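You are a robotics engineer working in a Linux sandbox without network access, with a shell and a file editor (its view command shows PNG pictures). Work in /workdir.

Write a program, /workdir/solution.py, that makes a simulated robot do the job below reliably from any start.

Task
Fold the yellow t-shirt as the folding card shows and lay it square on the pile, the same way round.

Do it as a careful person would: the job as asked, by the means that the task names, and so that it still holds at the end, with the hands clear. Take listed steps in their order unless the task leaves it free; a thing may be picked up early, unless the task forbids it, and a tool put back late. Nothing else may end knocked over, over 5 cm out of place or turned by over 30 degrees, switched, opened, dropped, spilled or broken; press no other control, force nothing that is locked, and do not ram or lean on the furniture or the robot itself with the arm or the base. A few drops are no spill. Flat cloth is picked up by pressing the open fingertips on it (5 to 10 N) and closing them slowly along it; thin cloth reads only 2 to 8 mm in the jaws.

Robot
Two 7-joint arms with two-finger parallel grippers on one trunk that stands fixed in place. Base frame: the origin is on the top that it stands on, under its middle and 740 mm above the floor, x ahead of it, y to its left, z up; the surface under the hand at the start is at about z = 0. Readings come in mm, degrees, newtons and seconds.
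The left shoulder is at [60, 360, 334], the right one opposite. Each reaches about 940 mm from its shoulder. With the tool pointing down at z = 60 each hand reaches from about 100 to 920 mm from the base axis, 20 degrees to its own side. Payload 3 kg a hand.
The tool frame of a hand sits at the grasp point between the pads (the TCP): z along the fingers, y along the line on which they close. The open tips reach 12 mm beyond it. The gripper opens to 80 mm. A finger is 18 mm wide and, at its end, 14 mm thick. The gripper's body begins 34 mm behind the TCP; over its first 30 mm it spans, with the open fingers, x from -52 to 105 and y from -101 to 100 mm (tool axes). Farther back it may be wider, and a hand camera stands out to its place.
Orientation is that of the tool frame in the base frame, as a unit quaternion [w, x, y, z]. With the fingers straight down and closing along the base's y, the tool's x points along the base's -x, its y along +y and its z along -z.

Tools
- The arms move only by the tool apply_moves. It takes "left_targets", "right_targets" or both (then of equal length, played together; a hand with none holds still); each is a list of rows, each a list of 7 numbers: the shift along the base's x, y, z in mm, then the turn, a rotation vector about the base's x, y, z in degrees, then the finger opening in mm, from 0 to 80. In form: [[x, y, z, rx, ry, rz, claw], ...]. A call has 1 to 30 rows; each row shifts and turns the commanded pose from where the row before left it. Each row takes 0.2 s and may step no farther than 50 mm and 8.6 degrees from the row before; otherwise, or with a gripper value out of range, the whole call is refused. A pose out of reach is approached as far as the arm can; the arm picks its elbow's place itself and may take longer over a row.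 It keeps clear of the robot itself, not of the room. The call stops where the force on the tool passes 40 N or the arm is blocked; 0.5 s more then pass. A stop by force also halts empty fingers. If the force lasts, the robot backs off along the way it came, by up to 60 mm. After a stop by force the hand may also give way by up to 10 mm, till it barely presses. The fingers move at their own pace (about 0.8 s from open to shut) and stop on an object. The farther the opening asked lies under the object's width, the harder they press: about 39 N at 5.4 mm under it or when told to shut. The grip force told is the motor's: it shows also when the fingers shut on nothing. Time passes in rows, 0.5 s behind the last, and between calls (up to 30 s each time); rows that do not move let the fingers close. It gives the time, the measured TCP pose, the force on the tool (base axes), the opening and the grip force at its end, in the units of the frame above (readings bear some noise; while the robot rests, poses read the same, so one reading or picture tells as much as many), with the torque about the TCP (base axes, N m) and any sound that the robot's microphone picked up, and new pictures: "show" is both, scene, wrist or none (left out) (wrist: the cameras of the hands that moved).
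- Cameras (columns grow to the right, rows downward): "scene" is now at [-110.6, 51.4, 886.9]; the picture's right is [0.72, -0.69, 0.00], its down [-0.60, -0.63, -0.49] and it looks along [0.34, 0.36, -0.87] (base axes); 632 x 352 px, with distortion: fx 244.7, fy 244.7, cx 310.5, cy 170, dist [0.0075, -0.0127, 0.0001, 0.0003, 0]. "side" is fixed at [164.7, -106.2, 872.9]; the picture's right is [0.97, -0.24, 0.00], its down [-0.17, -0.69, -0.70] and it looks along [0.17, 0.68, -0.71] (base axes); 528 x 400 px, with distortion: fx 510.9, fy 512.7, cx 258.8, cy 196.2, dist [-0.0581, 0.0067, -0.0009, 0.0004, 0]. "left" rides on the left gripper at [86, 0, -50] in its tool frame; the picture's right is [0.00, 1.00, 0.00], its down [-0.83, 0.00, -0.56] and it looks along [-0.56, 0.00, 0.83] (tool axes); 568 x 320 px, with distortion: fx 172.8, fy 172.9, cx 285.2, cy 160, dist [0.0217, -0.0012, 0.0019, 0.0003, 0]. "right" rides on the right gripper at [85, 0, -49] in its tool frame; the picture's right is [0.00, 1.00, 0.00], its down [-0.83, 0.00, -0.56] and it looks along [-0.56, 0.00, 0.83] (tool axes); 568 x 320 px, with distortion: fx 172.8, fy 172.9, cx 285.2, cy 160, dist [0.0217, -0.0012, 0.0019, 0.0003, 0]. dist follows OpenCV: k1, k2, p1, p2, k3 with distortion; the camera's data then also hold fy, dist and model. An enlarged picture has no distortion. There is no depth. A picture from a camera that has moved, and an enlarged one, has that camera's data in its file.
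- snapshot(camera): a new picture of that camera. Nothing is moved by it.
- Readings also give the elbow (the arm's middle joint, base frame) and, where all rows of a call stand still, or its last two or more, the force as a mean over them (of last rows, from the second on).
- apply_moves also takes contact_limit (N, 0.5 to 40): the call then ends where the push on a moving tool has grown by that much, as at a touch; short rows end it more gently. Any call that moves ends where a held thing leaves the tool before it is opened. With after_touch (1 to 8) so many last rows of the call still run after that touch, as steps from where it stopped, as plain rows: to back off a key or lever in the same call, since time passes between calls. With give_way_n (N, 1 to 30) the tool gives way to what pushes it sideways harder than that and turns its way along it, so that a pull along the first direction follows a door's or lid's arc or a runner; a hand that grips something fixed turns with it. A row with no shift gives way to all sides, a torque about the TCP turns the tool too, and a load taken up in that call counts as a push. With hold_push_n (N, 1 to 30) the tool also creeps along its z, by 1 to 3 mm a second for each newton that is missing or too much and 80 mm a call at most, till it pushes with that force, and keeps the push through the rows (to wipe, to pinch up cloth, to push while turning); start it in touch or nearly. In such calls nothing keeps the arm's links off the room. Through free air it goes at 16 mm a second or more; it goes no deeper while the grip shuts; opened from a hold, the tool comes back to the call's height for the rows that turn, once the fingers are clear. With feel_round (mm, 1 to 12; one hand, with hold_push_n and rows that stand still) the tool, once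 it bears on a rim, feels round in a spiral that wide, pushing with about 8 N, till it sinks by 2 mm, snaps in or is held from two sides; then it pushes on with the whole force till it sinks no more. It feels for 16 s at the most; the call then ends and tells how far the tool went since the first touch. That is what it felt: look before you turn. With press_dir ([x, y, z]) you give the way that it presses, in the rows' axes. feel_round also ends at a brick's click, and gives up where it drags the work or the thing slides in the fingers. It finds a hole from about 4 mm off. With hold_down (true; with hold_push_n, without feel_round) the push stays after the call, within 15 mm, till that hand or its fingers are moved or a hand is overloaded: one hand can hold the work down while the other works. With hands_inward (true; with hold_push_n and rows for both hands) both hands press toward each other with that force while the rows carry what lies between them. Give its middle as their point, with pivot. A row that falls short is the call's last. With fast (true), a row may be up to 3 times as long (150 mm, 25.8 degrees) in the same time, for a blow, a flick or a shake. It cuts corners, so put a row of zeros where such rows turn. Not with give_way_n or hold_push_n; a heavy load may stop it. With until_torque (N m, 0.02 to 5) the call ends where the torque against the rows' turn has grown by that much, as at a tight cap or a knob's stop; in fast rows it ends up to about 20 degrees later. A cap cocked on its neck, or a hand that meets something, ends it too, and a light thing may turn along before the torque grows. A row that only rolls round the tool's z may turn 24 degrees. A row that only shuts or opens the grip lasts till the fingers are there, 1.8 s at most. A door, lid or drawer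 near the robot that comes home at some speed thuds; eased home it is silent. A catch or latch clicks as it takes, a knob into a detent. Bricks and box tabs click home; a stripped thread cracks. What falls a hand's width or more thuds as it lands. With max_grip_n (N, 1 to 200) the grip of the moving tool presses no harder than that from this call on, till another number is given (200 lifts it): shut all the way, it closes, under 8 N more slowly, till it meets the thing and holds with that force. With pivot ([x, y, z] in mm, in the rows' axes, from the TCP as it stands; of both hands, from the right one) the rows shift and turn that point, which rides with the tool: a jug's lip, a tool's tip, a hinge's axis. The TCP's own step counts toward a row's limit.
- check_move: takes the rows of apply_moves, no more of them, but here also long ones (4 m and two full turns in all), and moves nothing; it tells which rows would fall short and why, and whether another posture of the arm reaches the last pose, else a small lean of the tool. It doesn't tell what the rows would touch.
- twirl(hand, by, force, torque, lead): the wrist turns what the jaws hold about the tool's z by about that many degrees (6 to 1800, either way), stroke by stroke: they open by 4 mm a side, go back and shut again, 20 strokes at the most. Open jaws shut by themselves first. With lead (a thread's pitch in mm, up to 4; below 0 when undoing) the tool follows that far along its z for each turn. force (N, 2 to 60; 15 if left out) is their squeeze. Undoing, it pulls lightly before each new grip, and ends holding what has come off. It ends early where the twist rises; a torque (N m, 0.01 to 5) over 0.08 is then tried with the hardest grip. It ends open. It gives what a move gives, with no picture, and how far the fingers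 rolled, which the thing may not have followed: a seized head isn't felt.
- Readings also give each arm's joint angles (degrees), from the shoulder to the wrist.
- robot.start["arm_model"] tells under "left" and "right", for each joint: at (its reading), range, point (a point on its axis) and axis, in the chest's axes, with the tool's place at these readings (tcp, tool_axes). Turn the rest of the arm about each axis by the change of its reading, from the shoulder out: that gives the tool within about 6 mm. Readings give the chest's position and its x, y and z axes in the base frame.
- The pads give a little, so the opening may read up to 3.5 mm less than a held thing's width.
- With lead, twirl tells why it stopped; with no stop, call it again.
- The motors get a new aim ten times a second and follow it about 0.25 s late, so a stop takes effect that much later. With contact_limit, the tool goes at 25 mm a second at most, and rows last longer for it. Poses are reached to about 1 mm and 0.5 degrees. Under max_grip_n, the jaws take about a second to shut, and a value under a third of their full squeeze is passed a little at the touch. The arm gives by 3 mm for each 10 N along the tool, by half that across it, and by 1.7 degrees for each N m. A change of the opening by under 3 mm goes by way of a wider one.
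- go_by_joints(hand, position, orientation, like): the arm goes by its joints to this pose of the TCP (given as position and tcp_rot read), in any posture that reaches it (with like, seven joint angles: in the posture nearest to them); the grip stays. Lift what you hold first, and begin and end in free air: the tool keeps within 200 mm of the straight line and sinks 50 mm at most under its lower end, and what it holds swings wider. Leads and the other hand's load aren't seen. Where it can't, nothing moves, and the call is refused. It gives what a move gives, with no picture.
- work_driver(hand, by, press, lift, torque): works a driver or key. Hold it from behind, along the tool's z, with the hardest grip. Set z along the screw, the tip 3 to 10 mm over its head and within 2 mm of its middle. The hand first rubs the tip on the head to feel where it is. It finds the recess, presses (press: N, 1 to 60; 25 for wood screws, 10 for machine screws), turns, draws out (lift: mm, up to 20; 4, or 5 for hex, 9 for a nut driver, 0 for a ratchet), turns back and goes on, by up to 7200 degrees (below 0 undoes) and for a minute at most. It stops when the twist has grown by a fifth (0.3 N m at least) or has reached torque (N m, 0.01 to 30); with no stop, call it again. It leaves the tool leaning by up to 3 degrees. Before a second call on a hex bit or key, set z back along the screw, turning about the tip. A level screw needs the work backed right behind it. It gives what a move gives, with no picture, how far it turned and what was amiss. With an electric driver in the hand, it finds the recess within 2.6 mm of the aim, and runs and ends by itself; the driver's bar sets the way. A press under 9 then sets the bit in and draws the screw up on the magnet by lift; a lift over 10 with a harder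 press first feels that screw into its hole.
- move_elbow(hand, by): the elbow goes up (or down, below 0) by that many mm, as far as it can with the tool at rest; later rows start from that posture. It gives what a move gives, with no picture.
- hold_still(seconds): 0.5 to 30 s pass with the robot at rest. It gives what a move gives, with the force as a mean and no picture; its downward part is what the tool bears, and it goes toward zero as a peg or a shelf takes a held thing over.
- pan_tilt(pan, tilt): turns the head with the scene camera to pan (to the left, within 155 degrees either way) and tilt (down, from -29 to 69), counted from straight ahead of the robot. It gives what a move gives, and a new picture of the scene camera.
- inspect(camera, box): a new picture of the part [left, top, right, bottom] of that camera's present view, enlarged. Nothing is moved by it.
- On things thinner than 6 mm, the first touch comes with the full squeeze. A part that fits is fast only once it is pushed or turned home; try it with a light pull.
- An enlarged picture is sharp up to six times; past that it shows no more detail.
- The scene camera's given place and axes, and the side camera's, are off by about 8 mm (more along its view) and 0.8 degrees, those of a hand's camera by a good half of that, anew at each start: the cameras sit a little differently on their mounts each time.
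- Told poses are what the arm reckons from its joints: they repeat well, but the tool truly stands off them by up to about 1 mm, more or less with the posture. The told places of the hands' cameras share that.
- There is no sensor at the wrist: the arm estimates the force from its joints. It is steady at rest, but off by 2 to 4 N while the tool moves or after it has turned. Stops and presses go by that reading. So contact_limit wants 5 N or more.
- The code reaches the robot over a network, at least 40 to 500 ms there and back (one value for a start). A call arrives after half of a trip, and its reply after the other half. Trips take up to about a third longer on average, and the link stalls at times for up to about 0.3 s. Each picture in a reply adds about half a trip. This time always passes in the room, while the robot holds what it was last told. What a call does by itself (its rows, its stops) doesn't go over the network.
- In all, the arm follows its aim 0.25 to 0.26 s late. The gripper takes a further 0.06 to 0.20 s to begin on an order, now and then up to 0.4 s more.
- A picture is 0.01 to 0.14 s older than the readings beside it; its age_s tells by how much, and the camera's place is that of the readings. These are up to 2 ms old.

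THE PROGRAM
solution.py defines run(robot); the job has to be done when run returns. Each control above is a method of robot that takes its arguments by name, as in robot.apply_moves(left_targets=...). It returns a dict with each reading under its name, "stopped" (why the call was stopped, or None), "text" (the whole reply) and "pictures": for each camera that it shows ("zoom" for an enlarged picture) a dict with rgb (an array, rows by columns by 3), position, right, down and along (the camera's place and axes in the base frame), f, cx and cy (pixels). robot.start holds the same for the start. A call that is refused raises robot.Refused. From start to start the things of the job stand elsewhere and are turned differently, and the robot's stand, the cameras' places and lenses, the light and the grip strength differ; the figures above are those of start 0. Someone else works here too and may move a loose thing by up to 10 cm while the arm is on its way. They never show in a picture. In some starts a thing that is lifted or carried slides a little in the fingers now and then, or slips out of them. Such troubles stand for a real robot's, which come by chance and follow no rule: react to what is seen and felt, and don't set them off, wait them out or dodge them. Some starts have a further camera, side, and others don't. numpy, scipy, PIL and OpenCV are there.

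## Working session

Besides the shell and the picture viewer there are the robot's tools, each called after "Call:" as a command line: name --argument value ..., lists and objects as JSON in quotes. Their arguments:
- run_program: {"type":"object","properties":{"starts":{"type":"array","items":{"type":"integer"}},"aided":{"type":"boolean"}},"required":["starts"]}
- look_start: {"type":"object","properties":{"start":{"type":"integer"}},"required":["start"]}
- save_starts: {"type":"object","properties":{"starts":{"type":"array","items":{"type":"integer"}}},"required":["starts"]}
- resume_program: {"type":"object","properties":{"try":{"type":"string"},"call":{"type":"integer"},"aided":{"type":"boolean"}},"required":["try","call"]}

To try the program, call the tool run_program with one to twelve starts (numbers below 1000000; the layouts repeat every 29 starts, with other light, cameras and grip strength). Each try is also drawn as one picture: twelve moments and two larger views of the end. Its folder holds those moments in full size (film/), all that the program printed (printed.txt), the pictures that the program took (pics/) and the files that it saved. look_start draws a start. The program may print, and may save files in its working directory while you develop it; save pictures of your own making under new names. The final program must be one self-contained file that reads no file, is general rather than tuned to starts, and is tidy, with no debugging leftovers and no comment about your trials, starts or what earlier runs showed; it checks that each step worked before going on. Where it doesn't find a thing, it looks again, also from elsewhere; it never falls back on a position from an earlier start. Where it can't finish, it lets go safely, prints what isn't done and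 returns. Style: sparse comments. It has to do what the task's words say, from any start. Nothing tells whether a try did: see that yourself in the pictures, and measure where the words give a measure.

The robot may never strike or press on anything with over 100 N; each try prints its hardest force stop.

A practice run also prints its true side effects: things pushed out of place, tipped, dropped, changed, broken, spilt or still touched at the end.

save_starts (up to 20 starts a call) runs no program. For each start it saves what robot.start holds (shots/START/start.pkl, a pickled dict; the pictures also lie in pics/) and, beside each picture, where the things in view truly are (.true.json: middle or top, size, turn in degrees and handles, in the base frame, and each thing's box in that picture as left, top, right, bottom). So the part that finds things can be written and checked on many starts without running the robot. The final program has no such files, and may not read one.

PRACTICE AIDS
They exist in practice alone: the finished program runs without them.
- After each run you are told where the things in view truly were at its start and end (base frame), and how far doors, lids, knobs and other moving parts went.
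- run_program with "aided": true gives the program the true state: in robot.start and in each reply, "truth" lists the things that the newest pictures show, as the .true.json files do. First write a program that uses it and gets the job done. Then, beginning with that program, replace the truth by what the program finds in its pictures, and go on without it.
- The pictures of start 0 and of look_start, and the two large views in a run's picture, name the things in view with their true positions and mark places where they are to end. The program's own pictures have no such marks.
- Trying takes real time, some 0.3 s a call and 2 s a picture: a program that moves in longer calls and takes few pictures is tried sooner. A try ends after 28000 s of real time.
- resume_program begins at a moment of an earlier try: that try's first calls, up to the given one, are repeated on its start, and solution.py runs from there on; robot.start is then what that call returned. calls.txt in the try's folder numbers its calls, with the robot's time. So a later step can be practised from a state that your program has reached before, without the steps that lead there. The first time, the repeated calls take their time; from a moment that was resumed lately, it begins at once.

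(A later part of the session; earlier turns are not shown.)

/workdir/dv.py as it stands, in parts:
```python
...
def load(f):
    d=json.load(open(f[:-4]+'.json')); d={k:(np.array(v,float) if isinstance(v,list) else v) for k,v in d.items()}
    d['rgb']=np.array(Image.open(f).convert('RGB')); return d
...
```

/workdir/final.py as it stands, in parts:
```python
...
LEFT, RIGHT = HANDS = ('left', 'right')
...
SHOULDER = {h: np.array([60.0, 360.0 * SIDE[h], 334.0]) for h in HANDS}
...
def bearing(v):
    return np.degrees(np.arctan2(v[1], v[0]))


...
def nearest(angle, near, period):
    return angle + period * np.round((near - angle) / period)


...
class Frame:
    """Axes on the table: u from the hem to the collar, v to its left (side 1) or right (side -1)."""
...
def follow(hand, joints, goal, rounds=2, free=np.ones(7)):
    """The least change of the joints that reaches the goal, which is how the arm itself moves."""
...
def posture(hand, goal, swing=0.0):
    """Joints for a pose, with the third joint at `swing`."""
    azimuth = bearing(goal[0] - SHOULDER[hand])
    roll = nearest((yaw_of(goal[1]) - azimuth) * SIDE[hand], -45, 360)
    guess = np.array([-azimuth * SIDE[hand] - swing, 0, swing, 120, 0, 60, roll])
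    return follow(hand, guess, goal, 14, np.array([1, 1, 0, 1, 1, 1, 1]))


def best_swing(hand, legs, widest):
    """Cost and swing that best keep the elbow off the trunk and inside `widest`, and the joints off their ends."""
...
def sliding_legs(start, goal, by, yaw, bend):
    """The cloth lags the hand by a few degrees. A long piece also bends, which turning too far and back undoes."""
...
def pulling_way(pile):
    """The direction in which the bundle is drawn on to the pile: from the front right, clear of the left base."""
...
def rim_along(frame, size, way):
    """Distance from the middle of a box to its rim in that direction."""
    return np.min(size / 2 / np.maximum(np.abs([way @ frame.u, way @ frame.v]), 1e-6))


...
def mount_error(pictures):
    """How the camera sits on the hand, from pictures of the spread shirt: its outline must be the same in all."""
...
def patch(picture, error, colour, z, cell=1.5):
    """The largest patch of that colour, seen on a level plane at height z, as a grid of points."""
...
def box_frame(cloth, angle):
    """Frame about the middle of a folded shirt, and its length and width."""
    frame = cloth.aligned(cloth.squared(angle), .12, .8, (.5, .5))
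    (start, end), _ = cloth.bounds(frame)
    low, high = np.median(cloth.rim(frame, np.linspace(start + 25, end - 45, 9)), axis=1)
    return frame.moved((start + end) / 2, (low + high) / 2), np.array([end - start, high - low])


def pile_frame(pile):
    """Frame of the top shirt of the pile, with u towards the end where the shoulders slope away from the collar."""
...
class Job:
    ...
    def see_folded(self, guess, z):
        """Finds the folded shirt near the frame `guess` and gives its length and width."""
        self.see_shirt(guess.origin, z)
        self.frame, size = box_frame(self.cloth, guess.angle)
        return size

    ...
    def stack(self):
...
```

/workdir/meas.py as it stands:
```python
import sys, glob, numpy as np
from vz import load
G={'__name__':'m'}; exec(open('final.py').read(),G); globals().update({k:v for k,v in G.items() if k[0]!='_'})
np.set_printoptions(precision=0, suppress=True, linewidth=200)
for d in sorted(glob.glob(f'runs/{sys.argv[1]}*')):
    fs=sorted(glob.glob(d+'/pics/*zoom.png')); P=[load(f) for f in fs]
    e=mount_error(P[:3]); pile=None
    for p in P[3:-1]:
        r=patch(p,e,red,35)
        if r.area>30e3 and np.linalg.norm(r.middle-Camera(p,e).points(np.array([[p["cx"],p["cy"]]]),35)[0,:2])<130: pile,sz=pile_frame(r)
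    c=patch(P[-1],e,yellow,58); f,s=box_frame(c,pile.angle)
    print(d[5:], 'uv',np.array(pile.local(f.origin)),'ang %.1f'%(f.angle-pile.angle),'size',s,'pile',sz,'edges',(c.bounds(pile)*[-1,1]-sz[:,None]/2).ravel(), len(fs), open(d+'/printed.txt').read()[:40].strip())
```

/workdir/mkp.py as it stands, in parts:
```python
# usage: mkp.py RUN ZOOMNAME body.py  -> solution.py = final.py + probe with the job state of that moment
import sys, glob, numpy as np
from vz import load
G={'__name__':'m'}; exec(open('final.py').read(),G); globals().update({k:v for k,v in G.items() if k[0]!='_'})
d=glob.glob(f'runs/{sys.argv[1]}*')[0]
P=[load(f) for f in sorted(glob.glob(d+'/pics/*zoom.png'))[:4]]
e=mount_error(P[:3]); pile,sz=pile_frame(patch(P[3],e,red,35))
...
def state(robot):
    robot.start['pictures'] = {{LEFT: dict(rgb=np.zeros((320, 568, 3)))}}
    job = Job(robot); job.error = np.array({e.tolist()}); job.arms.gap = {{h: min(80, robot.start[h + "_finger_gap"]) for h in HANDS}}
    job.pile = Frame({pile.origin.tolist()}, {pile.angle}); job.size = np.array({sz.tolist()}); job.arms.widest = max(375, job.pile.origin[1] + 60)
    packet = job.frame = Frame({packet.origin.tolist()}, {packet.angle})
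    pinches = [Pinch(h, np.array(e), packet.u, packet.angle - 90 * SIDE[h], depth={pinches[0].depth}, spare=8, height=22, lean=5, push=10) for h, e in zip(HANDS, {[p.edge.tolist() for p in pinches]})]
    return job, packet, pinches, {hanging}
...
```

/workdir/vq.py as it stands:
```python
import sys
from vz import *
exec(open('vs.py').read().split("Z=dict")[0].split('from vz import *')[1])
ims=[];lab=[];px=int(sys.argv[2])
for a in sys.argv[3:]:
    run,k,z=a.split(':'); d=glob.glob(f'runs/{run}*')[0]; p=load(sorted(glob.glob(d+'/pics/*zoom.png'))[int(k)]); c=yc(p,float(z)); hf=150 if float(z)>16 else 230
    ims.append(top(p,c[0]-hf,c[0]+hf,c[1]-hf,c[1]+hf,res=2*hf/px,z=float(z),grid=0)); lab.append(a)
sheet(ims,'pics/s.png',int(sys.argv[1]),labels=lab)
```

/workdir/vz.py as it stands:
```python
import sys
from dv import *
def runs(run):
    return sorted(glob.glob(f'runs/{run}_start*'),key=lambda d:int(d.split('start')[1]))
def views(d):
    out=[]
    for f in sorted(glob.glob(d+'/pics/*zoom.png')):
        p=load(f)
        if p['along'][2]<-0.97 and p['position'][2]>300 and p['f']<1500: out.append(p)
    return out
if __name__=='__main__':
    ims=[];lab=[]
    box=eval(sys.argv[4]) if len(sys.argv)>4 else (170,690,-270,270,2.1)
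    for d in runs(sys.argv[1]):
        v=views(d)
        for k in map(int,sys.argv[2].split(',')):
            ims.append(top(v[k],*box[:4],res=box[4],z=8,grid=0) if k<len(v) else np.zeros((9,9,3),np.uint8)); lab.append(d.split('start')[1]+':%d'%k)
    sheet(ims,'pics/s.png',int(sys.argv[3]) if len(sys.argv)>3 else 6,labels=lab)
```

View /workdir/pics/s.png

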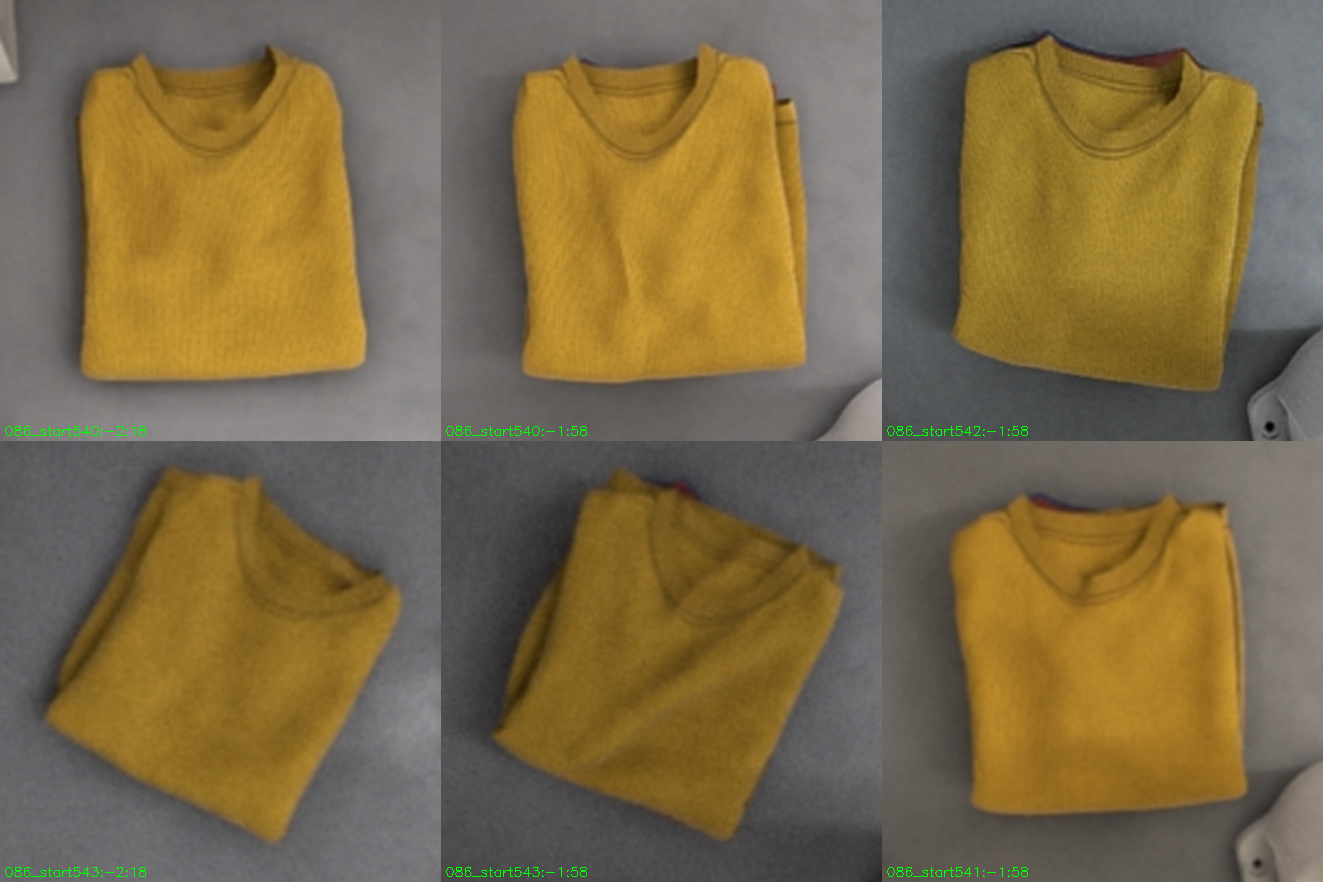

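Call:
run_program --starts '[546,547,548,549,550,551,552,553,554,555,558,560]'

```text
start 546: the program ran to its end; ended at 242 s after 106 calls; force stops 1, the hardest at 40 N; side effects: none; picture: runs/087_start546/film.png
truly, at the start (base frame, mm): yellow t-shirt middle [436.0, 0.0, 2.0], its own corners (two of the hem, then the upper outer ends) [[193.0, 150.0, 2.0], [217.0, -182.0, 2.0], [568.0, -243.0, 3.0], [533.0, 260.0, 3.0]], the middle of its top edge [639.0, 15.0, 2.0], 100% lying open; folding card middle [600.0, 441.0, 107.0], turned -87.0 degrees; folded red t-shirt middle [315.0, 386.0, 31.0], turned -121.0 degrees; leaflet middle [689.0, -500.0, 133.0], turned -90.0 degrees; folded blue t-shirt middle [323.0, 389.0, 10.0], turned -123.0 degrees; small wire guard middle [350.0, -410.0, 77.0], turned -90.0 degrees; spinner nut middle [350.0, -410.0, 61.0], turned -90.0 degrees; black thumb nut middle [436.0, -496.0, 70.0], turned -90.0 degrees; cracked propeller middle [350.0, -410.0, 40.0], turned -70.0 degrees; exhaust fan middle [350.0, -410.0, 37.0], turned -90.0 degrees; black thumb nut middle [264.0, -324.0, 70.0], turned -90.0 degrees
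truly, at the end (base frame, mm): yellow t-shirt middle [297.0, 397.0, 53.0], its own corners (two of the hem, then the upper outer ends) [[398.0, 392.0, 52.0], [375.0, 326.0, 48.0], [342.0, 380.0, 64.0], [314.0, 344.0, 51.0]], the middle of its top edge [394.0, 349.0, 43.0], 28% lying open; small wire guard middle [350.0, -410.0, 77.0], turned -90.0 degrees; black thumb nut middle [436.0, -496.0, 70.0], turned -90.0 degrees; spinner nut middle [350.0, -410.0, 61.0], turned -90.0 degrees; cracked propeller middle [350.0, -410.0, 40.0], turned -70.0 degrees; exhaust fan middle [350.0, -410.0, 37.0], turned -90.0 degrees; black thumb nut middle [264.0, -324.0, 70.0], turned -90.0 degrees; folded red t-shirt middle [315.0, 386.0, 31.0], turned -121.0 degrees; folded blue t-shirt middle [323.0, 389.0, 10.0], turned -123.0 degrees; folding card middle [600.0, 441.0, 107.0], turned -87.0 degrees; leaflet middle [689.0, -500.0, 133.0], turned -90.0 degrees

start 547: the program ran to its end; ended at 206 s after 100 calls; force stops 0; side effects: none; picture: runs/087_start547/film.png
truly, at the start (base frame, mm): yellow t-shirt middle [436.0, 100.0, 2.0], its own corners (two of the hem, then the upper outer ends) [[193.0, 250.0, 2.0], [217.0, -82.0, 2.0], [568.0, -143.0, 3.0], [533.0, 360.0, 3.0]], the middle of its top edge [639.0, 115.0, 2.0], 100% lying open; folding card middle [586.0, 550.0, 107.0], turned -91.0 degrees; folded red t-shirt middle [298.0, 484.0, 31.0], turned -116.0 degrees; folded blue t-shirt middle [307.0, 488.0, 10.0], turned -119.0 degrees; small wire guard middle [350.0, -310.0, 77.0], turned -90.0 degrees; spinner nut middle [350.0, -310.0, 61.0], turned -90.0 degrees; black thumb nut middle [264.0, -224.0, 70.0], turned -90.0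 degrees; leaflet middle [689.0, -400.0, 133.0], turned -90.0 degrees; cracked propeller middle [350.0, -310.0, 40.0], turned -70.0 degrees
truly, at the end (base frame, mm): yellow t-shirt middle [290.0, 490.0, 52.0], its own corners (two of the hem, then the upper outer ends) [[391.0, 488.0, 51.0], [368.0, 422.0, 49.0], [331.0, 472.0, 60.0], [301.0, 438.0, 51.0]], the middle of its top edge [389.0, 442.0, 44.0], 29% lying open; black thumb nut middle [436.0, -396.0, 70.0], turned -90.0 degrees; small wire guard middle [350.0, -310.0, 77.0], turned -90.0 degrees; spinner nut middle [350.0, -310.0, 61.0], turned -90.0 degrees; folded red t-shirt middle [298.0, 484.0, 31.0], turned -116.0 degrees; cracked propeller middle [350.0, -310.0, 40.0], turned -70.0 degrees; exhaust fan middle [350.0, -310.0, 37.0], turned -90.0 degrees; folded blue t-shirt middle [307.0, 488.0, 10.0], turned -119.0 degrees; folding card middle [586.0, 550.0, 107.0], turned -91.0 degrees; black thumb nut middle [264.0, -224.0, 70.0], turned -90.0 degrees; scrap tray middle [472.0, -550.0, 13.0], turned -90.0 degrees; new propeller middle [270.0, -535.0, 13.0], turned -93.0 degrees; leaflet middle [689.0, -400.0, 133.0], turned -90.0 degrees

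start 548: the program ran to its end; ended at 219 s after 112 calls; force stops 0; side effects: none; picture: runs/087_start548/film.png
truly, at the start (base frame, mm): yellow t-shirt middle [436.0, -100.0, 2.0], its own corners (two of the hem, then the upper outer ends) [[193.0, 50.0, 2.0], [217.0, -282.0, 2.0], [568.0, -343.0, 3.0], [533.0, 160.0, 3.0]], the middle of its top edge [639.0, -85.0, 2.0], 100% lying open; small wire guard middle [350.0, -510.0, 77.0], turned -90.0 degrees; black thumb nut middle [264.0, -424.0, 70.0], turned -90.0 degrees; spinner nut middle [350.0, -510.0, 61.0], turned -90.0 degrees; cracked propeller middle [350.0, -510.0, 40.0], turned -70.0 degrees; folding card middle [638.0, 337.0, 107.0], turned -95.0 degrees; exhaust fan middle [350.0, -510.0, 37.0], turned -90.0 degrees; black thumb nut middle [436.0, -596.0, 70.0], turned -90.0 degrees; folded red t-shirt middle [284.0, 239.0, 31.0], turned -101.0 degrees; folded blue t-shirt middle [294.0, 237.0, 10.0], turned -103.0 degrees; leaflet middle [689.0, -600.0, 133.0], turned -90.0 degrees
truly, at the end (base frame, mm): yellow t-shirt middle [281.0, 244.0, 54.0], its own corners (two of the hem, then the upper outer ends) [[377.0, 267.0, 47.0], [340.0, 226.0, 51.0], [322.0, 266.0, 46.0], [316.0, 229.0, 66.0]], the middle of its top edge [389.0, 224.0, 51.0], 28% lying open; small wire guard middle [350.0, -510.0, 77.0], turned -90.0 degrees; black thumb nut middle [264.0, -424.0, 70.0], turned -90.0 degrees; black thumb nut middle [436.0, -596.0, 70.0], turned -90.0 degrees; folded red t-shirt middle [284.0, 239.0, 31.0], turned -101.0 degrees; cracked propeller middle [350.0, -510.0, 40.0], turned -70.0 degrees; exhaust fan middle [350.0, -510.0, 37.0], turned -90.0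 degrees; folded blue t-shirt middle [294.0, 237.0, 10.0], turned -103.0 degrees

start 549: the program ran to its end; ended at 217 s after 113 calls; force stops 1, the hardest at 40 N; side effects: none; picture: runs/087_start549/film.png
truly, at the start (base frame, mm): yellow t-shirt middle [452.0, 176.0, 2.0], its own corners (two of the hem, then the upper outer ends) [[210.0, 326.0, 2.0], [232.0, -6.0, 2.0], [584.0, -68.0, 3.0], [549.0, 435.0, 3.0]], the middle of its top edge [654.0, 189.0, 2.0], 100% lying open; folding card middle [629.0, 644.0, 107.0], turned -99.0 degrees; folded red t-shirt middle [263.0, 511.0, 31.0], turned -95.0 degrees; folded blue t-shirt middle [273.0, 510.0, 10.0], turned -97.0 degrees; small wire guard middle [350.0, -210.0, 77.0], turned -90.0 degrees; black thumb nut middle [264.0, -124.0, 70.0], turned -90.0 degrees; cracked propeller middle [350.0, -210.0, 40.0], turned -70.0 degrees; exhaust fan middle [350.0, -210.0, 37.0], turned -90.0 degrees; black thumb nut middle [436.0, -296.0, 70.0], turned -90.0 degrees; leaflet middle [689.0, -300.0, 133.0], turned -90.0 degrees
truly, at the end (base frame, mm): yellow t-shirt middle [246.0, 514.0, 53.0], its own corners (two of the hem, then the upper outer ends) [[328.0, 528.0, 50.0], [336.0, 479.0, 49.0], [278.0, 531.0, 67.0], [285.0, 479.0, 49.0]], the middle of its top edge [353.0, 510.0, 43.0], 27% lying open; black thumb nut middle [436.0, -296.0, 70.0], turned -90.0 degrees; folded red t-shirt middle [263.0, 511.0, 31.0], turned -95.0 degrees; folded blue t-shirt middle [273.0, 510.0, 10.0], turned -97.0 degrees; small wire guard middle [350.0, -210.0, 77.0], turned -90.0 degrees; scrap tray middle [472.0, -450.0, 13.0], turned -90.0 degrees; spinner nut middle [350.0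, -210.0, 61.0], turned -90.0 degrees; new propeller middle [270.0, -435.0, 13.0], turned -93.0 degrees; cracked propeller middle [350.0, -210.0, 40.0], turned -70.0 degrees; exhaust fan middle [350.0, -210.0, 37.0], turned -90.0 degrees; leaflet middle [691.0, -300.0, 133.0], turned -90.0 degrees

start 550: the program ran to its end; ended at 234 s after 114 calls; force stops 1, the hardest at 40 N; side effects: none; picture: runs/087_start550/film.png
truly, at the start (base frame, mm): yellow t-shirt middle [436.0, 201.0, 2.0], its own corners (two of the hem, then the upper outer ends) [[193.0, 350.0, 2.0], [217.0, 18.0, 2.0], [568.0, -43.0, 3.0], [533.0, 460.0, 3.0]], the middle of its top edge [638.0, 215.0, 2.0], 100% lying open; folded red t-shirt middle [263.0, 551.0, 31.0], turned -118.0 degrees; folding card middle [676.0, 598.0, 107.0], turned -85.0 degrees; folded blue t-shirt middle [272.0, 554.0, 10.0], turned -121.0 degrees; small wire guard middle [350.0, -210.0, 77.0], turned -90.0 degrees; cracked propeller middle [350.0, -210.0, 40.0], turned -70.0 degrees; exhaust fan middle [350.0, -210.0, 37.0], turned -90.0 degrees; black thumb nut middle [436.0, -296.0, 70.0], turned -90.0 degrees; leaflet middle [689.0, -300.0, 133.0], turned -90.0 degrees
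truly, at the end (base frame, mm): yellow t-shirt middle [256.0, 557.0, 53.0], its own corners (two of the hem, then the upper outer ends) [[356.0, 536.0, 51.0], [335.0, 495.0, 49.0], [274.0, 573.0, 65.0], [272.0, 506.0, 50.0]], the middle of its top edge [350.0, 509.0, 47.0], 27% lying open; black thumb nut middle [436.0, -296.0, 70.0], turned -90.0 degrees; folded red t-shirt middle [263.0, 551.0, 31.0], turned -118.0 degrees; folded blue t-shirt middle [272.0, 554.0, 10.0], turned -121.0 degrees; small wire guard middle [350.0, -210.0, 77.0], turned -90.0 degrees; scrap tray middle [472.0, -450.0, 13.0], turned -90.0 degrees; spinner nut middle [350.0, -210.0, 61.0], turned -90.0 degrees; new propeller middle [270.0, -435.0, 13.0], turned -93.0 degrees; cracked propeller middle [350.0, -210.0, 40.0], turned -70.0 degrees; exhaust fan middle [350.0, -210.0, 37.0], turned -90.0 degrees; leaflet middle [689.0, -300.0, 133.0], turned -90.0 degrees

start 551: the program ran to its end; ended at 248 s after 106 calls; force stops 0; side effects: none; picture: runs/087_start551/film.png
truly, at the start (base frame, mm): yellow t-shirt middle [436.0, 450.0, 2.0], its own corners (two of the hem, then the upper outer ends) [[193.0, 600.0, 2.0], [217.0, 268.0, 2.0], [568.0, 207.0, 3.0], [533.0, 710.0, 3.0]], the middle of its top edge [639.0, 465.0, 2.0], 100% lying open; leaflet middle [689.0, -50.0, 133.0], turned -90.0 degrees; black thumb nut middle [436.0, -46.0, 70.0], turned -90.0 degrees; small wire guard middle [350.0, 40.0, 77.0], turned -90.0 degrees; spinner nut middle [350.0, 40.0, 61.0], turned -90.0 degrees; cracked propeller middle [350.0, 40.0, 40.0], turned -70.0 degrees; exhaust fan middle [350.0, 40.0, 37.0], turned -90.0 degrees; folded red t-shirt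 middle [276.0, 782.0, 31.0], turned -83.0 degrees; folded blue t-shirt middle [287.0, 792.0, 10.0], turned -85.0 degrees; black thumb nut middle [264.0, 126.0, 70.0], turned -90.0 degrees; scrap tray middle [472.0, -200.0, 13.0], turned -90.0 degrees; folding card middle [648.0, 874.0, 107.0], turned -96.0 degrees
truly, at the end (base frame, mm): yellow t-shirt middle [345.0, 357.0, 13.0], its own corners (two of the hem, then the upper outer ends) [[248.0, 333.0, 10.0], [249.0, 376.0, 13.0], [323.0, 349.0, 23.0], [316.0, 406.0, 10.0]], the middle of its top edge [240.0, 366.0, 17.0], 25% lying open; black thumb nut middle [264.0, 126.0, 70.0], turned -90.0 degrees; small wire guard middle [350.0, 40.0, 77.0], turned -90.0 degrees; spinner nut middle [350.0, 40.0, 61.0], turned -90.0 degrees; cracked propeller middle [350.0, 40.0, 40.0], turned -70.0 degrees; exhaust fan middle [350.0, 40.0, 37.0], turned -90.0 degrees
Not done: lay it square on the pile (a pose is out of reach)

start 552: the program ran to its end; ended at 246 s after 111 calls; force stops 0; side effects: none; picture: runs/087_start552/film.png
truly, at the start (base frame, mm): yellow t-shirt middle [436.0, 301.0, 2.0], its own corners (two of the hem, then the upper outer ends) [[193.0, 450.0, 2.0], [217.0, 118.0, 2.0], [568.0, 57.0, 3.0], [533.0, 560.0, 3.0]], the middle of its top edge [638.0, 315.0, 2.0], 100% lying open; folded red t-shirt middle [249.0, 595.0, 31.0], turned -64.0 degrees; folded blue t-shirt middle [256.0, 601.0, 10.0], turned -67.0 degrees; leaflet middle [689.0, -200.0, 133.0], turned -90.0 degrees; small wire guard middle [350.0, -110.0, 77.0], turned -90.0 degrees; black thumb nut middle [436.0, -196.0, 70.0], turned -90.0 degrees; folding card middle [657.0, 755.0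, 107.0], turned -91.0 degrees; cracked propeller middle [350.0, -110.0, 40.0], turned -70.0 degrees; exhaust fan middle [350.0, -110.0, 37.0], turned -90.0 degrees; black thumb nut middle [264.0, -24.0, 70.0], turned -90.0 degrees
truly, at the end (base frame, mm): yellow t-shirt middle [237.0, 592.0, 53.0], its own corners (two of the hem, then the upper outer ends) [[300.0, 661.0, 51.0], [337.0, 612.0, 52.0], [260.0, 624.0, 64.0], [261.0, 580.0, 46.0]], the middle of its top edge [329.0, 638.0, 47.0], 27% lying open; folded red t-shirt middle [249.0, 595.0, 31.0], turned -64.0 degrees; folded blue t-shirt middle [256.0, 601.0, 10.0], turned -67.0 degrees; black thumb nut middle [436.0, -196.0, 70.0], turned -90.0 degrees; scrap tray middle [472.0, -350.0, 13.0], turned -90.0 degrees; new propeller middle [270.0, -335.0, 13.0], turned -93.0 degrees

start 553: the program ran to its end; ended at 211 s after 100 calls; force stops 0; side effects: none; picture: runs/087_start553/film.png
truly, at the start (base frame, mm): yellow t-shirt middle [436.0, 0.0, 2.0], its own corners (two of the hem, then the upper outer ends) [[193.0, 150.0, 2.0], [217.0, -182.0, 2.0], [568.0, -243.0, 3.0], [533.0, 260.0, 3.0]], the middle of its top edge [639.0, 15.0, 2.0], 100% lying open; small wire guard middle [350.0, -410.0, 77.0], turned -90.0 degrees; folding card middle [676.0, 371.0, 107.0], turned -86.0 degrees; black thumb nut middle [436.0, -496.0, 70.0], turned -90.0 degrees; cracked propeller middle [350.0, -410.0, 40.0], turned -70.0 degrees; exhaust fan middle [350.0, -410.0, 37.0], turned -90.0 degrees; black thumb nut middle [264.0, -324.0, 70.0], turned -90.0 degrees; leaflet middle [689.0, -500.0, 133.0], turned -90.0 degrees; folded red t-shirt middle [344.0, 392.0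, 31.0], turned -120.0 degrees; folded blue t-shirt middle [352.0, 395.0, 10.0], turned -123.0 degrees
truly, at the end (base frame, mm): yellow t-shirt middle [335.0, 400.0, 53.0], its own corners (two of the hem, then the upper outer ends) [[431.0, 382.0, 51.0], [410.0, 333.0, 50.0], [361.0, 410.0, 66.0], [338.0, 341.0, 52.0]], the middle of its top edge [431.0, 351.0, 44.0], 27% lying open; small wire guard middle [350.0, -410.0, 77.0], turned -90.0 degrees; black thumb nut middle [436.0, -496.0, 70.0], turned -90.0 degrees; cracked propeller middle [350.0, -410.0, 40.0], turned -70.0 degrees; exhaust fan middle [350.0, -410.0, 37.0], turned -90.0 degrees; black thumb nut middle [264.0, -324.0, 70.0], turned -90.0 degrees; folded red t-shirt middle [344.0, 392.0, 31.0], turned -120.0 degrees; folded blue t-shirt middle [352.0, 395.0, 10.0], turned -123.0 degrees; leaflet middle [689.0, -500.0, 133.0], turned -90.0 degrees; folding card middle [676.0, 371.0, 107.0], turned -86.0 degrees

start 554: the program ran to its end; ended at 219 s after 117 calls; force stops 1, the hardest at 40 N; side effects: none; picture: runs/087_start554/film.png
truly, at the start (base frame, mm): yellow t-shirt middle [436.0, -100.0, 2.0], its own corners (two of the hem, then the upper outer ends) [[193.0, 50.0, 2.0], [217.0, -282.0, 2.0], [568.0, -343.0, 3.0], [533.0, 160.0, 3.0]], the middle of its top edge [639.0, -85.0, 2.0], 100% lying open; small wire guard middle [350.0, -510.0, 77.0], turned -90.0 degrees; spinner nut middle [350.0, -510.0, 61.0], turned -90.0 degrees; black thumb nut middle [264.0, -424.0, 70.0], turned -90.0 degrees; cracked propeller middle [350.0, -510.0, 40.0], turned -70.0 degrees; exhaust fan middle [350.0, -510.0, 37.0], turned -90.0 degrees; black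 thumb nut middle [436.0, -596.0, 70.0], turned -90.0 degrees; folding card middle [657.0, 332.0, 107.0], turned -94.0 degrees; leaflet middle [689.0, -600.0, 133.0], turned -90.0 degrees; folded red t-shirt middle [273.0, 223.0, 31.0], turned -96.0 degrees; folded blue t-shirt middle [283.0, 221.0, 10.0], turned -98.0 degrees
truly, at the end (base frame, mm): yellow t-shirt middle [271.0, 225.0, 55.0], its own corners (two of the hem, then the upper outer ends) [[363.0, 272.0, 47.0], [355.0, 216.0, 53.0], [309.0, 261.0, 47.0], [302.0, 198.0, 56.0]], the middle of its top edge [369.0, 214.0, 43.0], 26% lying open; small wire guard middle [350.0, -510.0, 77.0], turned -90.0 degrees; black thumb nut middle [264.0, -424.0, 70.0], turned -90.0 degrees; black thumb nut middle [436.0, -596.0, 70.0], turned -90.0 degrees; folded red t-shirt middle [273.0, 223.0, 31.0], turned -96.0 degrees; cracked propeller middle [350.0, -510.0, 40.0], turned -70.0 degrees; exhaust fan middle [350.0, -510.0, 37.0], turned -90.0 degrees; folded blue t-shirt middle [283.0, 221.0, 10.0], turned -98.0 degrees

start 555: the program ran to its end; ended at 253 s after 113 calls; force stops 0; side effects: none; picture: runs/087_start555/film.png
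truly, at the start (base frame, mm): yellow t-shirt middle [436.0, 100.0, 2.0], its own corners (two of the hem, then the upper outer ends) [[193.0, 250.0, 2.0], [217.0, -82.0, 2.0], [568.0, -143.0, 3.0], [533.0, 360.0, 3.0]], the middle of its top edge [639.0, 115.0, 2.0], 100% lying open; folding card middle [662.0, 548.0, 107.0], turned -88.0 degrees; folded red t-shirt middle [292.0, 453.0, 31.0], turned -64.0 degrees; leaflet middle [689.0, -400.0, 133.0], turned -90.0 degrees; folded blue t-shirt middle [299.0, 459.0, 10.0], turned -67.0 degrees; black thumb nut middle [436.0, -396.0, 70.0], turned -90.0 degrees; small wire guard middle [350.0, -310.0, 77.0], turned -90.0 degrees; cracked propeller middle [350.0, -310.0, 40.0], turned -70.0 degrees; exhaust fan middle [350.0, -310.0, 37.0], turned -90.0 degrees
truly, at the end (base frame, mm): yellow t-shirt middle [280.0, 451.0, 54.0], its own corners (two of the hem, then the upper outer ends) [[349.0, 521.0, 52.0], [366.0, 480.0, 48.0], [299.0, 470.0, 63.0], [324.0, 418.0, 51.0]], the middle of its top edge [378.0, 494.0, 43.0], 25% lying open; black thumb nut middle [436.0, -396.0, 70.0], turned -90.0 degrees; small wire guard middle [350.0, -310.0, 77.0], turned -90.0 degrees; folded red t-shirt middle [292.0, 453.0, 31.0], turned -64.0 degrees; cracked propeller middle [350.0, -310.0, 40.0], turned -70.0 degrees; exhaust fan middle [350.0, -310.0, 37.0], turned -90.0 degrees; folded blue t-shirt middle [299.0, 459.0, 10.0], turned -67.0 degrees; black thumb nut middle [264.0, -224.0, 70.0], turned -90.0 degrees; scrap tray middle [472.0, -550.0, 13.0], turned -90.0 degrees; new propeller middle [270.0, -535.0, 13.0], turned -93.0 degrees; leaflet middle [689.0, -400.0, 133.0], turned -90.0 degrees

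start 558: the program ran to its end; ended at 289 s after 137 calls; force stops 0; side effects: none; picture: runs/087_start558/film.png
truly, at the start (base frame, mm): yellow t-shirt middle [402.0, 426.0, 2.0], its own corners (two of the hem, then the upper outer ends) [[161.0, 578.0, 2.0], [181.0, 246.0, 2.0], [532.0, 181.0, 3.0], [501.0, 684.0, 3.0]], the middle of its top edge [604.0, 438.0, 2.0], 100% lying open; leaflet middle [639.0, -50.0, 133.0], turned -90.0 degrees; black thumb nut middle [386.0, -46.0, 70.0], turned -90.0 degrees; small wire guard middle [300.0, 40.0, 77.0], turned -90.0 degrees; cracked propeller middle [300.0, 40.0, 40.0], turned -70.0 degrees; exhaust fan middle [300.0, 40.0, 37.0], turned -90.0 degrees; scrap tray middle [422.0, -200.0, 13.0], turned -90.0 degrees; new propeller middle [220.0, -185.0, 13.0], turned -93.0 degrees
truly, at the end (base frame, mm): yellow t-shirt middle [269.0, 834.0, 54.0], its own corners (two of the hem, then the upper outer ends) [[324.0, 930.0, 53.0], [357.0, 881.0, 51.0], [285.0, 866.0, 65.0], [308.0, 813.0, 50.0]], the middle of its top edge [348.0, 893.0, 49.0], 26% lying open; folded red t-shirt middle [273.0, 839.0, 31.0], turned -56.0 degrees; folded blue t-shirt middle [278.0, 844.0, 10.0], turned -59.0 degrees; worm shaft middle [340.0, -640.0, 19.0], turned -90.0 degrees; folding card middle [630.0, 899.0, 107.0], turned -90.0 degrees

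start 560: the program ran to its end; ended at 256 s after 115 calls; force stops 0; side effects: none; picture: runs/087_start560/film.png
truly, at the start (base frame, mm): yellow t-shirt middle [436.0, 301.0, 2.0], its own corners (two of the hem, then the upper outer ends) [[193.0, 450.0, 2.0], [217.0, 118.0, 2.0], [568.0, 57.0, 3.0], [533.0, 560.0, 3.0]], the middle of its top edge [638.0, 315.0, 2.0], 100% lying open; folded red t-shirt middle [209.0, 610.0, 31.0], turned -78.0 degrees; folded blue t-shirt middle [219.0, 623.0, 10.0], turned -81.0 degrees; small wire guard middle [350.0, -110.0, 77.0], turned -90.0 degrees; folding card middle [665.0, 731.0, 107.0], turned -99.0 degrees; spinner nut middle [350.0, -110.0, 61.0], turned -90.0 degrees; leaflet middle [689.0, -200.0, 133.0], turned -90.0 degrees; black thumb nut middle [436.0, -196.0, 70.0], turned -90.0 degrees; cracked propeller middle [350.0, -110.0, 40.0], turned -70.0 degrees; exhaust fan middle [350.0, -110.0, 37.0], turned -90.0 degrees
truly, at the end (base frame, mm): yellow t-shirt middle [196.0, 616.0, 53.0], its own corners (two of the hem, then the upper outer ends) [[270.0, 652.0, 51.0], [287.0, 607.0, 48.0], [229.0, 636.0, 69.0], [244.0, 596.0, 48.0]], the middle of its top edge [294.0, 643.0, 46.0], 27% lying open; folded red t-shirt middle [209.0, 610.0, 31.0], turned -78.0 degrees; folded blue t-shirt middle [219.0, 623.0, 10.0], turned -81.0 degrees; black thumb nut middle [436.0, -196.0, 70.0], turned -90.0 degrees; scrap tray middle [472.0, -350.0, 13.0], turned -90.0 degrees; new propeller middle [270.0, -335.0, 13.0], turned -93.0 degrees
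```

```bash
cd /workdir && python meas.py 087; python vq.py 4 330 $(for n in 546 547 548 549 550 551 552 553 554 555 558 560; do echo 087_start$n:-1:58; done)
```

```text
087_start546 uv [-12.  -1.] ang 4.8 size [216. 186.] pile [213. 175.] edges [ 17. -11.  11.  12.] 11 
087_start547 uv [-1.  0.] ang 1.1 size [218. 192.] pile [213. 176.] edges [ 4.  1.  8. 10.] 11 
087_start548 uv [7. 3.] ang 0.0 size [219. 191.] pile [214. 176.] edges [-4. 10.  5. 11.] 12 
087_start549 uv [-8. -3.] ang 1.4 size [216. 190.] pile [213. 175.] edges [10. -7. 11.  8.] 12 
087_start550 uv [-0.  1.] ang 2.6 size [214. 181.] pile [213. 176.] edges [2. 0. 2. 7.] 12 
087_start551 uv [   4. -392.] ang -11.4 size [194. 169.] pile [213. 175.] edges [  -9.    1.  407. -387.] 11 Not done: lay it square on the pile (a p
087_start552 uv [-3.  1.] ang -0.5 size [211. 190.] pile [213. 176.] edges [ 1. -3.  7.  8.] 12 
087_start553 uv [-3.  2.] ang 0.3 size [217. 182.] pile [214. 176.] edges [ 4. -1.  2.  6.] 11 
087_start554 uv [ 9. -2.] ang 3.5 size [216. 184.] pile [214. 176.] edges [-10.  13.  14.   4.] 12 
087_start555 uv [-1.  1.] ang -3.1 size [210. 178.] pile [213. 175.] edges [ 3. -1. -0. 10.] 12 
087_start558 uv [ 2. -3.] ang 2.6 size [207. 185.] pile [213. 174.] edges [-5. -1. 12.  3.] 14 
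087_start560 uv [-3.  4.] ang 1.2 size [215. 184.] pile [213. 175.] edges [ 5. -3.  1. 13.] 12 
```

View /workdir/pics/s.png

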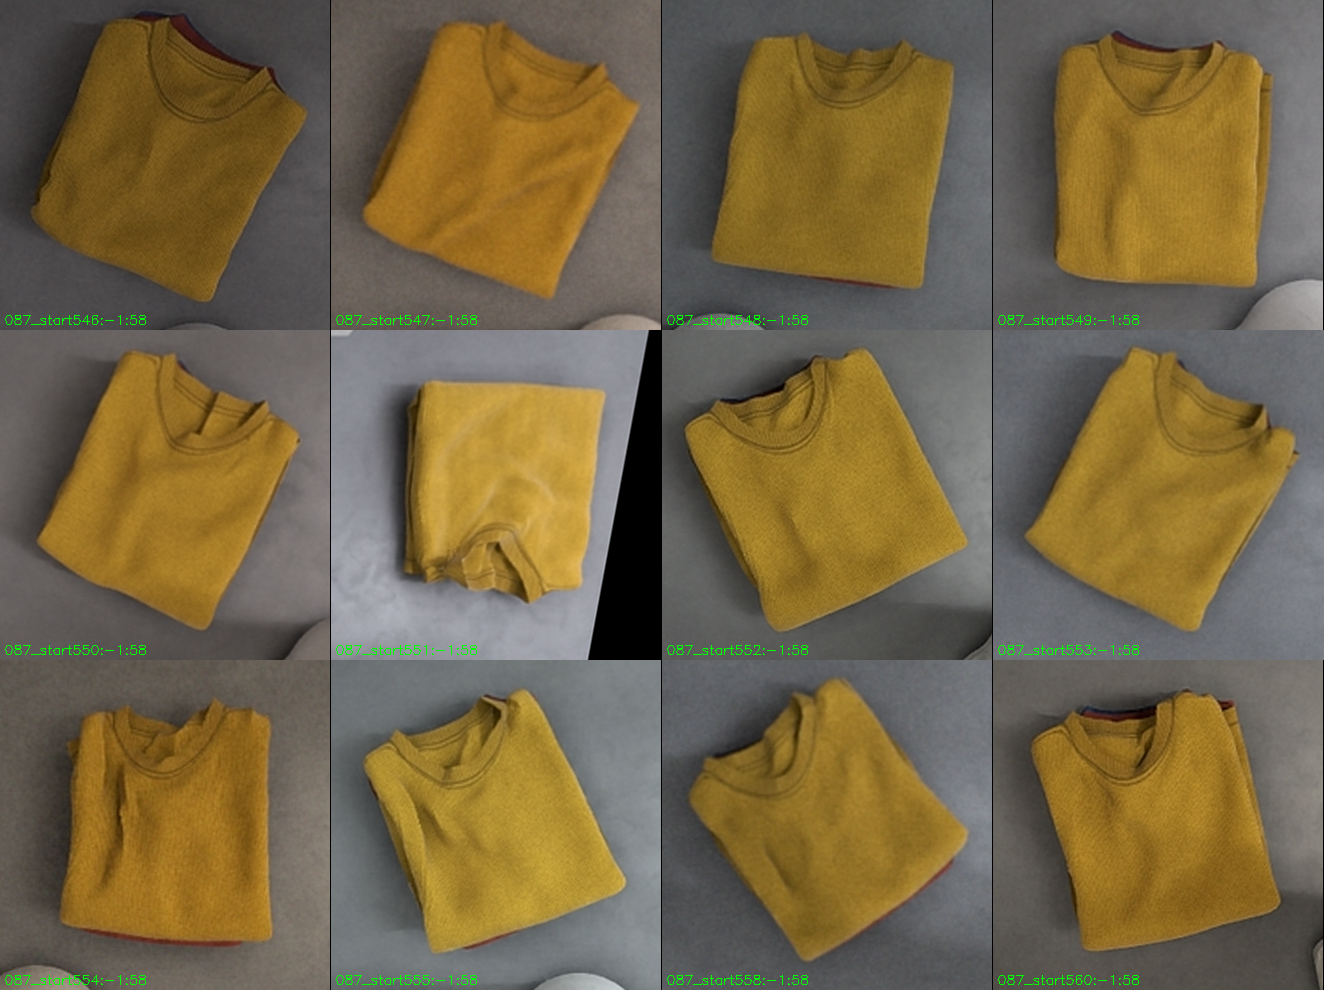

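```bash
cd /workdir && tail -28 runs/087_start551/calls.txt | tr '\n' ';'; echo; cat runs/087_start551/printed.txt; ls runs/087_start551/pics | grep zoom.png | tr '\n' ' '; echo; for n in 546 549 550 554; do echo $n; grep -v "s \(apply_moves\|go_by_joints\|inspect\)$" runs/087_start$n/calls.txt; ls runs/087_start$n/film | tr '\n' ' '; echo; done; python - <<'EOF'
import json,glob
for f in glob.glob('shots/27/pics/*.true.json')[:2]:
    for t in json.load(open(f))['things']:
        if 'yellow' in t['name'] or 'leaf' in t['name']: print(t['name'],t.get('centre'))
import json
for f in sorted(glob.glob('runs/087_start551/pics/*zoom.json'))[-4:]: print(f[-14:], json.load(open(f))['position'])
EOF
```

```text
79 184.4 s go_by_joints;80 188.3 s go_by_joints;81 191.1 s apply_moves;82 193.9 s apply_moves;83 195.9 s apply_moves;84 197.1 s apply_moves;85 198.3 s apply_moves;86 201.0 s apply_moves;87 207.3 s apply_moves;88 208.9 s apply_moves;89 210.8 s apply_moves;90 212.8 s apply_moves;91 214.6 s apply_moves;92 217.8 s go_by_joints;93 219.4 s apply_moves;94 224.5 s go_by_joints;95 224.8 s inspect;96 227.5 s go_by_joints;97 227.8 s inspect;98 233.2 s go_by_joints;99 236.8 s apply_moves;100 238.1 s apply_moves;101 239.4 s apply_moves;102 241.4 s apply_moves;103 242.7 s apply_moves;104 244.0 s apply_moves;105 246.1 s apply_moves;106 248.1 s apply_moves;
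Not done: lay it square on the pile (a pose is out of reach)
005_zoom.png 008_zoom.png 011_zoom.png 013_zoom.png 035_zoom.png 054_zoom.png 070_zoom.png 089_zoom.png 101_zoom.png 122_zoom.png 124_zoom.png 
546
00_0s.png 01_17s.png 02_32s.png 03_52s.png 04_71s.png 05_92s.png 06_106s.png 07_129s.png 08_157s.png 09_188s.png 10_210s.png 11_242s.png 
549
00_0s.png 01_17s.png 02_30s.png 03_52s.png 04_72s.png 05_85s.png 06_102s.png 07_113s.png 08_137s.png 09_169s.png 10_189s.png 11_217s.png 
550
00_0s.png 01_17s.png 02_31s.png 03_55s.png 04_75s.png 05_89s.png 06_107s.png 07_120s.png 08_143s.png 09_176s.png 10_200s.png 11_234s.png 
554
00_0s.png 01_21s.png 02_39s.png 03_60s.png 04_75s.png 05_92s.png 06_104s.png 07_128s.png 08_143s.png 09_169s.png 10_190s.png 11_219s.png 
yellow t-shirt [452.0, 175.0, 2.0]
yellow t-shirt [452.0, 175.0, 2.0]
/089_zoom.json [479.7, 383.6, 481.9]
/101_zoom.json [469.3, 356.9, 481.7]
/122_zoom.json [373.1, 365.1, 482.1]
/124_zoom.json [272.7, 784.2, 482.0]
```

View /workdir/runs/087_start551/film.png

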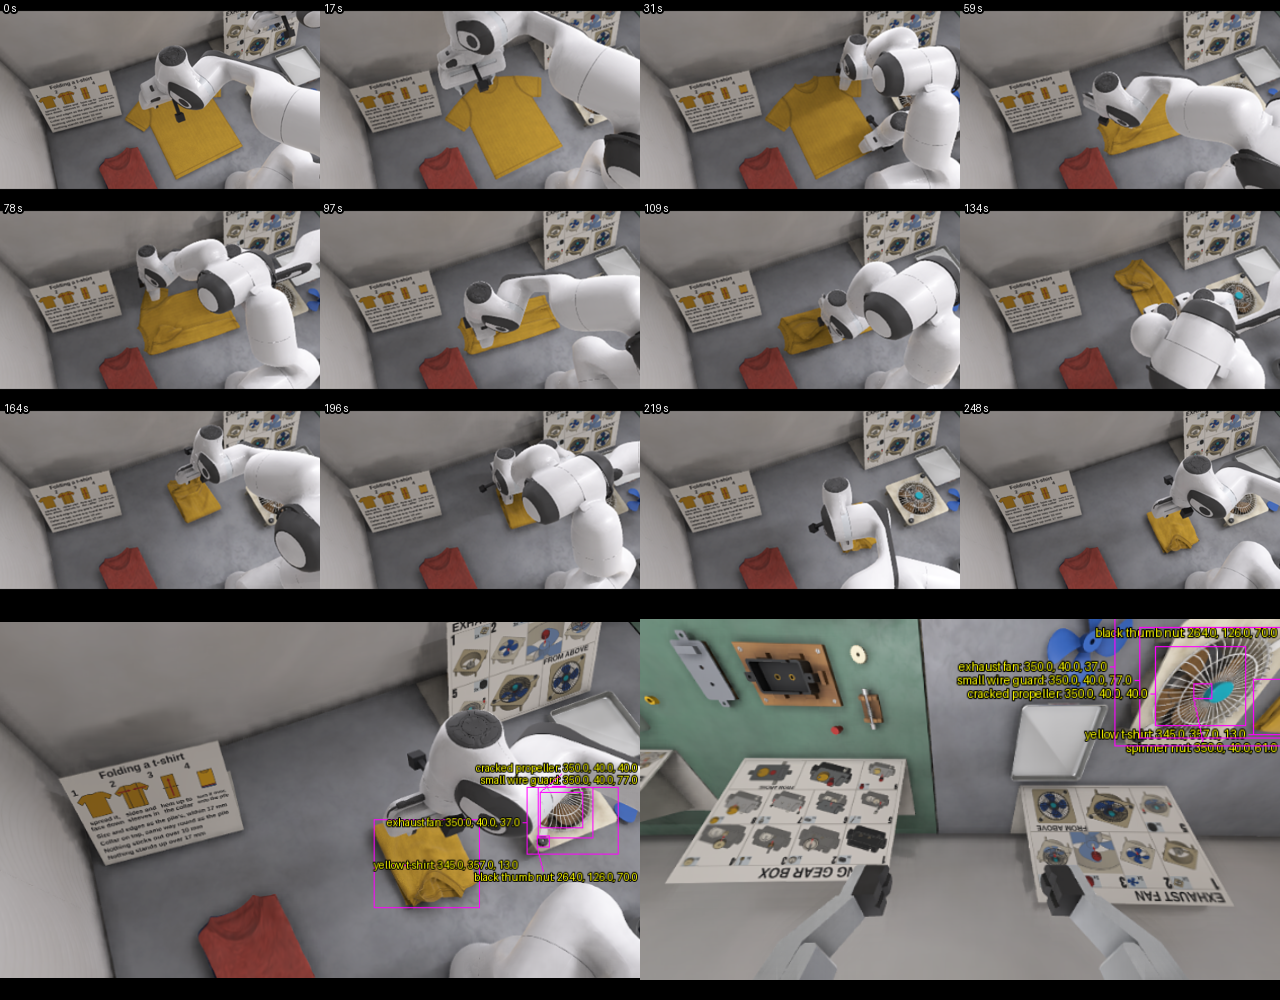

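```bash
cd /workdir && cat > x5.py <<'EOF'
import sys, glob, numpy as np
from vz import load
G={'__name__':'m'}; exec(open('final.py').read(),G); globals().update({k:v for k,v in G.items() if k[0]!='_'})
np.set_printoptions(precision=0, suppress=True, linewidth=200)
d='runs/087_start551'
P=[load(f) for f in sorted(glob.glob(d+'/pics/*zoom.png'))]
e=mount_error(P[:3]); pile,sz=pile_frame(patch(P[-1],e,red,35))
start,size=box_frame(patch(P[-2],e,yellow,18),180)
way=pulling_way(pile); goal=Frame(pile.origin - way * (2 * rim_along(pile, sz, way) + 122), pile.angle)
print(e.tolist(), pile.origin, pile.angle, start.origin,start.angle,size,goal.origin,goal.angle)
least = nearest(goal.angle - start.angle, 0, 360); period=90
azimuth = bearing((start.origin + goal.origin) / 2 - SHOULDER[LEFT][:2])
for by in (least, least - np.copysign(360, least)):
  if abs(by)<215:
    for yaw in nearest(start.angle, azimuth - 45 - by / 2, period) + np.array([0, -period, period]):
        legs=sliding_legs(start.origin, goal.origin, by, yaw, 0); c,s=best_swing(LEFT,legs,max(375,pile.origin[1]+60))
        q=posture(LEFT,legs[0][LEFT],s); q0=q.copy()
        for l in legs[1:3]: q=follow(LEFT,q,l[LEFT],10)
        print(round(by),round(yaw),round(c),s,q0,q)
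EOF
python x5.py
cat > p1.py <<'EOF'
def run(robot):
    job, packet, pinches, hanging = state(robot); A = job.arms
    heed = A.heed
    def loud(r):
        with open('log.txt', 'a') as f: print(np.round(r['left_position']), r['left_joint angles'], r['stopped'], [l for l in r['text'].split('\n') if 'short' in l or 'limit' in l], file=f)
        heed(r)
    A.heed = loud
    job.see_folded(Frame([345, 357], 180), 18)
    job.stack()
EOF
python mkp.py 087_start551 101 p1.py
```

```text
[-0.8591521929852463, 4.512527182060474, -5.052967179250367, 0.17683820762900465, 0.1991085655112323, -0.02587672405211419] [272. 784.] 7.904742636259489 [337. 359.] 179.36937378178303 [212. 179.] [494. 535.] 7.904742636259489
-171 89 49 0 [  0. -28.   0. 166.  -0.  56.  90.] [  0.  13.  -0. 173.  -0.  -7.  90.]
-171 -1 49 0 [  0. -28.   0. 166.  -0.  56.  -0.] [  0.  13.  -0. 173.  -0.  -7.  -0.]
-171 179 1698 -60 [  54.  -49.  -60.  163.  -41.   70. -147.] [ 112.  -24. -135.  163.  -91.   17. -114.]
189 -91 49 0 [  0. -28.   0. 166.  -0.  56. -90.] [  0.  13.  -0. 173.  -0.  -7. -90.]
189 -181 49 0 [   0.  -28.    0.  166.   -0.   56. -180.] [   0.   13.    0.  173.    0.   -7. -180.]
189 -1 223 60 [-54. -49.  60. 163.  41.  70. -34.] [-112.  -24.  135.  163.   91.   17.  -67.]
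[472.93617364 358.27438173] -3.5450390266916405 233.22192857975534 152.952892312776 [(array([591.01635132, 415.79123078]), (np.float64(114.2977843588695), np.float64(64.70805804079693))), (array([568.22728744, 272.92697942]), (np.float64(100.38607168692708), np.float64(-79.2919419592031)))]
```

Call:
resume_program --try "087_start551" --call 93

```text
start 551: the program ran to its end; ended at 290 s after 31 calls; force stops 0; side effects: none; picture: runs/088_start551/film.png
truly, at the start (base frame, mm): yellow t-shirt middle [436.0, 450.0, 2.0], its own corners (two of the hem, then the upper outer ends) [[193.0, 600.0, 2.0], [217.0, 268.0, 2.0], [568.0, 207.0, 3.0], [533.0, 710.0, 3.0]], the middle of its top edge [639.0, 465.0, 2.0], 100% lying open; leaflet middle [689.0, -50.0, 133.0], turned -90.0 degrees; black thumb nut middle [436.0, -46.0, 70.0], turned -90.0 degrees; small wire guard middle [350.0, 40.0, 77.0], turned -90.0 degrees; spinner nut middle [350.0, 40.0, 61.0], turned -90.0 degrees; cracked propeller middle [350.0, 40.0, 40.0], turned -70.0 degrees; exhaust fan middle [350.0, 40.0, 37.0], turned -90.0 degrees; folded red t-shirt middle [276.0, 782.0, 31.0], turned -83.0 degrees; folded blue t-shirt middle [287.0, 792.0, 10.0], turned -85.0 degrees; black thumb nut middle [264.0, 126.0, 70.0], turned -90.0 degrees; scrap tray middle [472.0, -200.0, 13.0], turned -90.0 degrees; folding card middle [648.0, 874.0, 107.0], turned -96.0 degrees
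truly, at the end (base frame, mm): yellow t-shirt middle [262.0, 787.0, 53.0], its own corners (two of the hem, then the upper outer ends) [[350.0, 829.0, 51.0], [366.0, 785.0, 49.0], [277.0, 799.0, 62.0], [302.0, 748.0, 51.0]], the middle of its top edge [365.0, 808.0, 58.0], 26% lying open; folded red t-shirt middle [276.0, 783.0, 31.0], turned -83.0 degrees; folded blue t-shirt middle [287.0, 792.0, 10.0], turned -85.0 degrees; worm shaft middle [390.0, -641.0, 19.0], turned -90.0 degrees; shaft rest middle [390.0, -640.0, 11.0], turned -90.0 degrees
```

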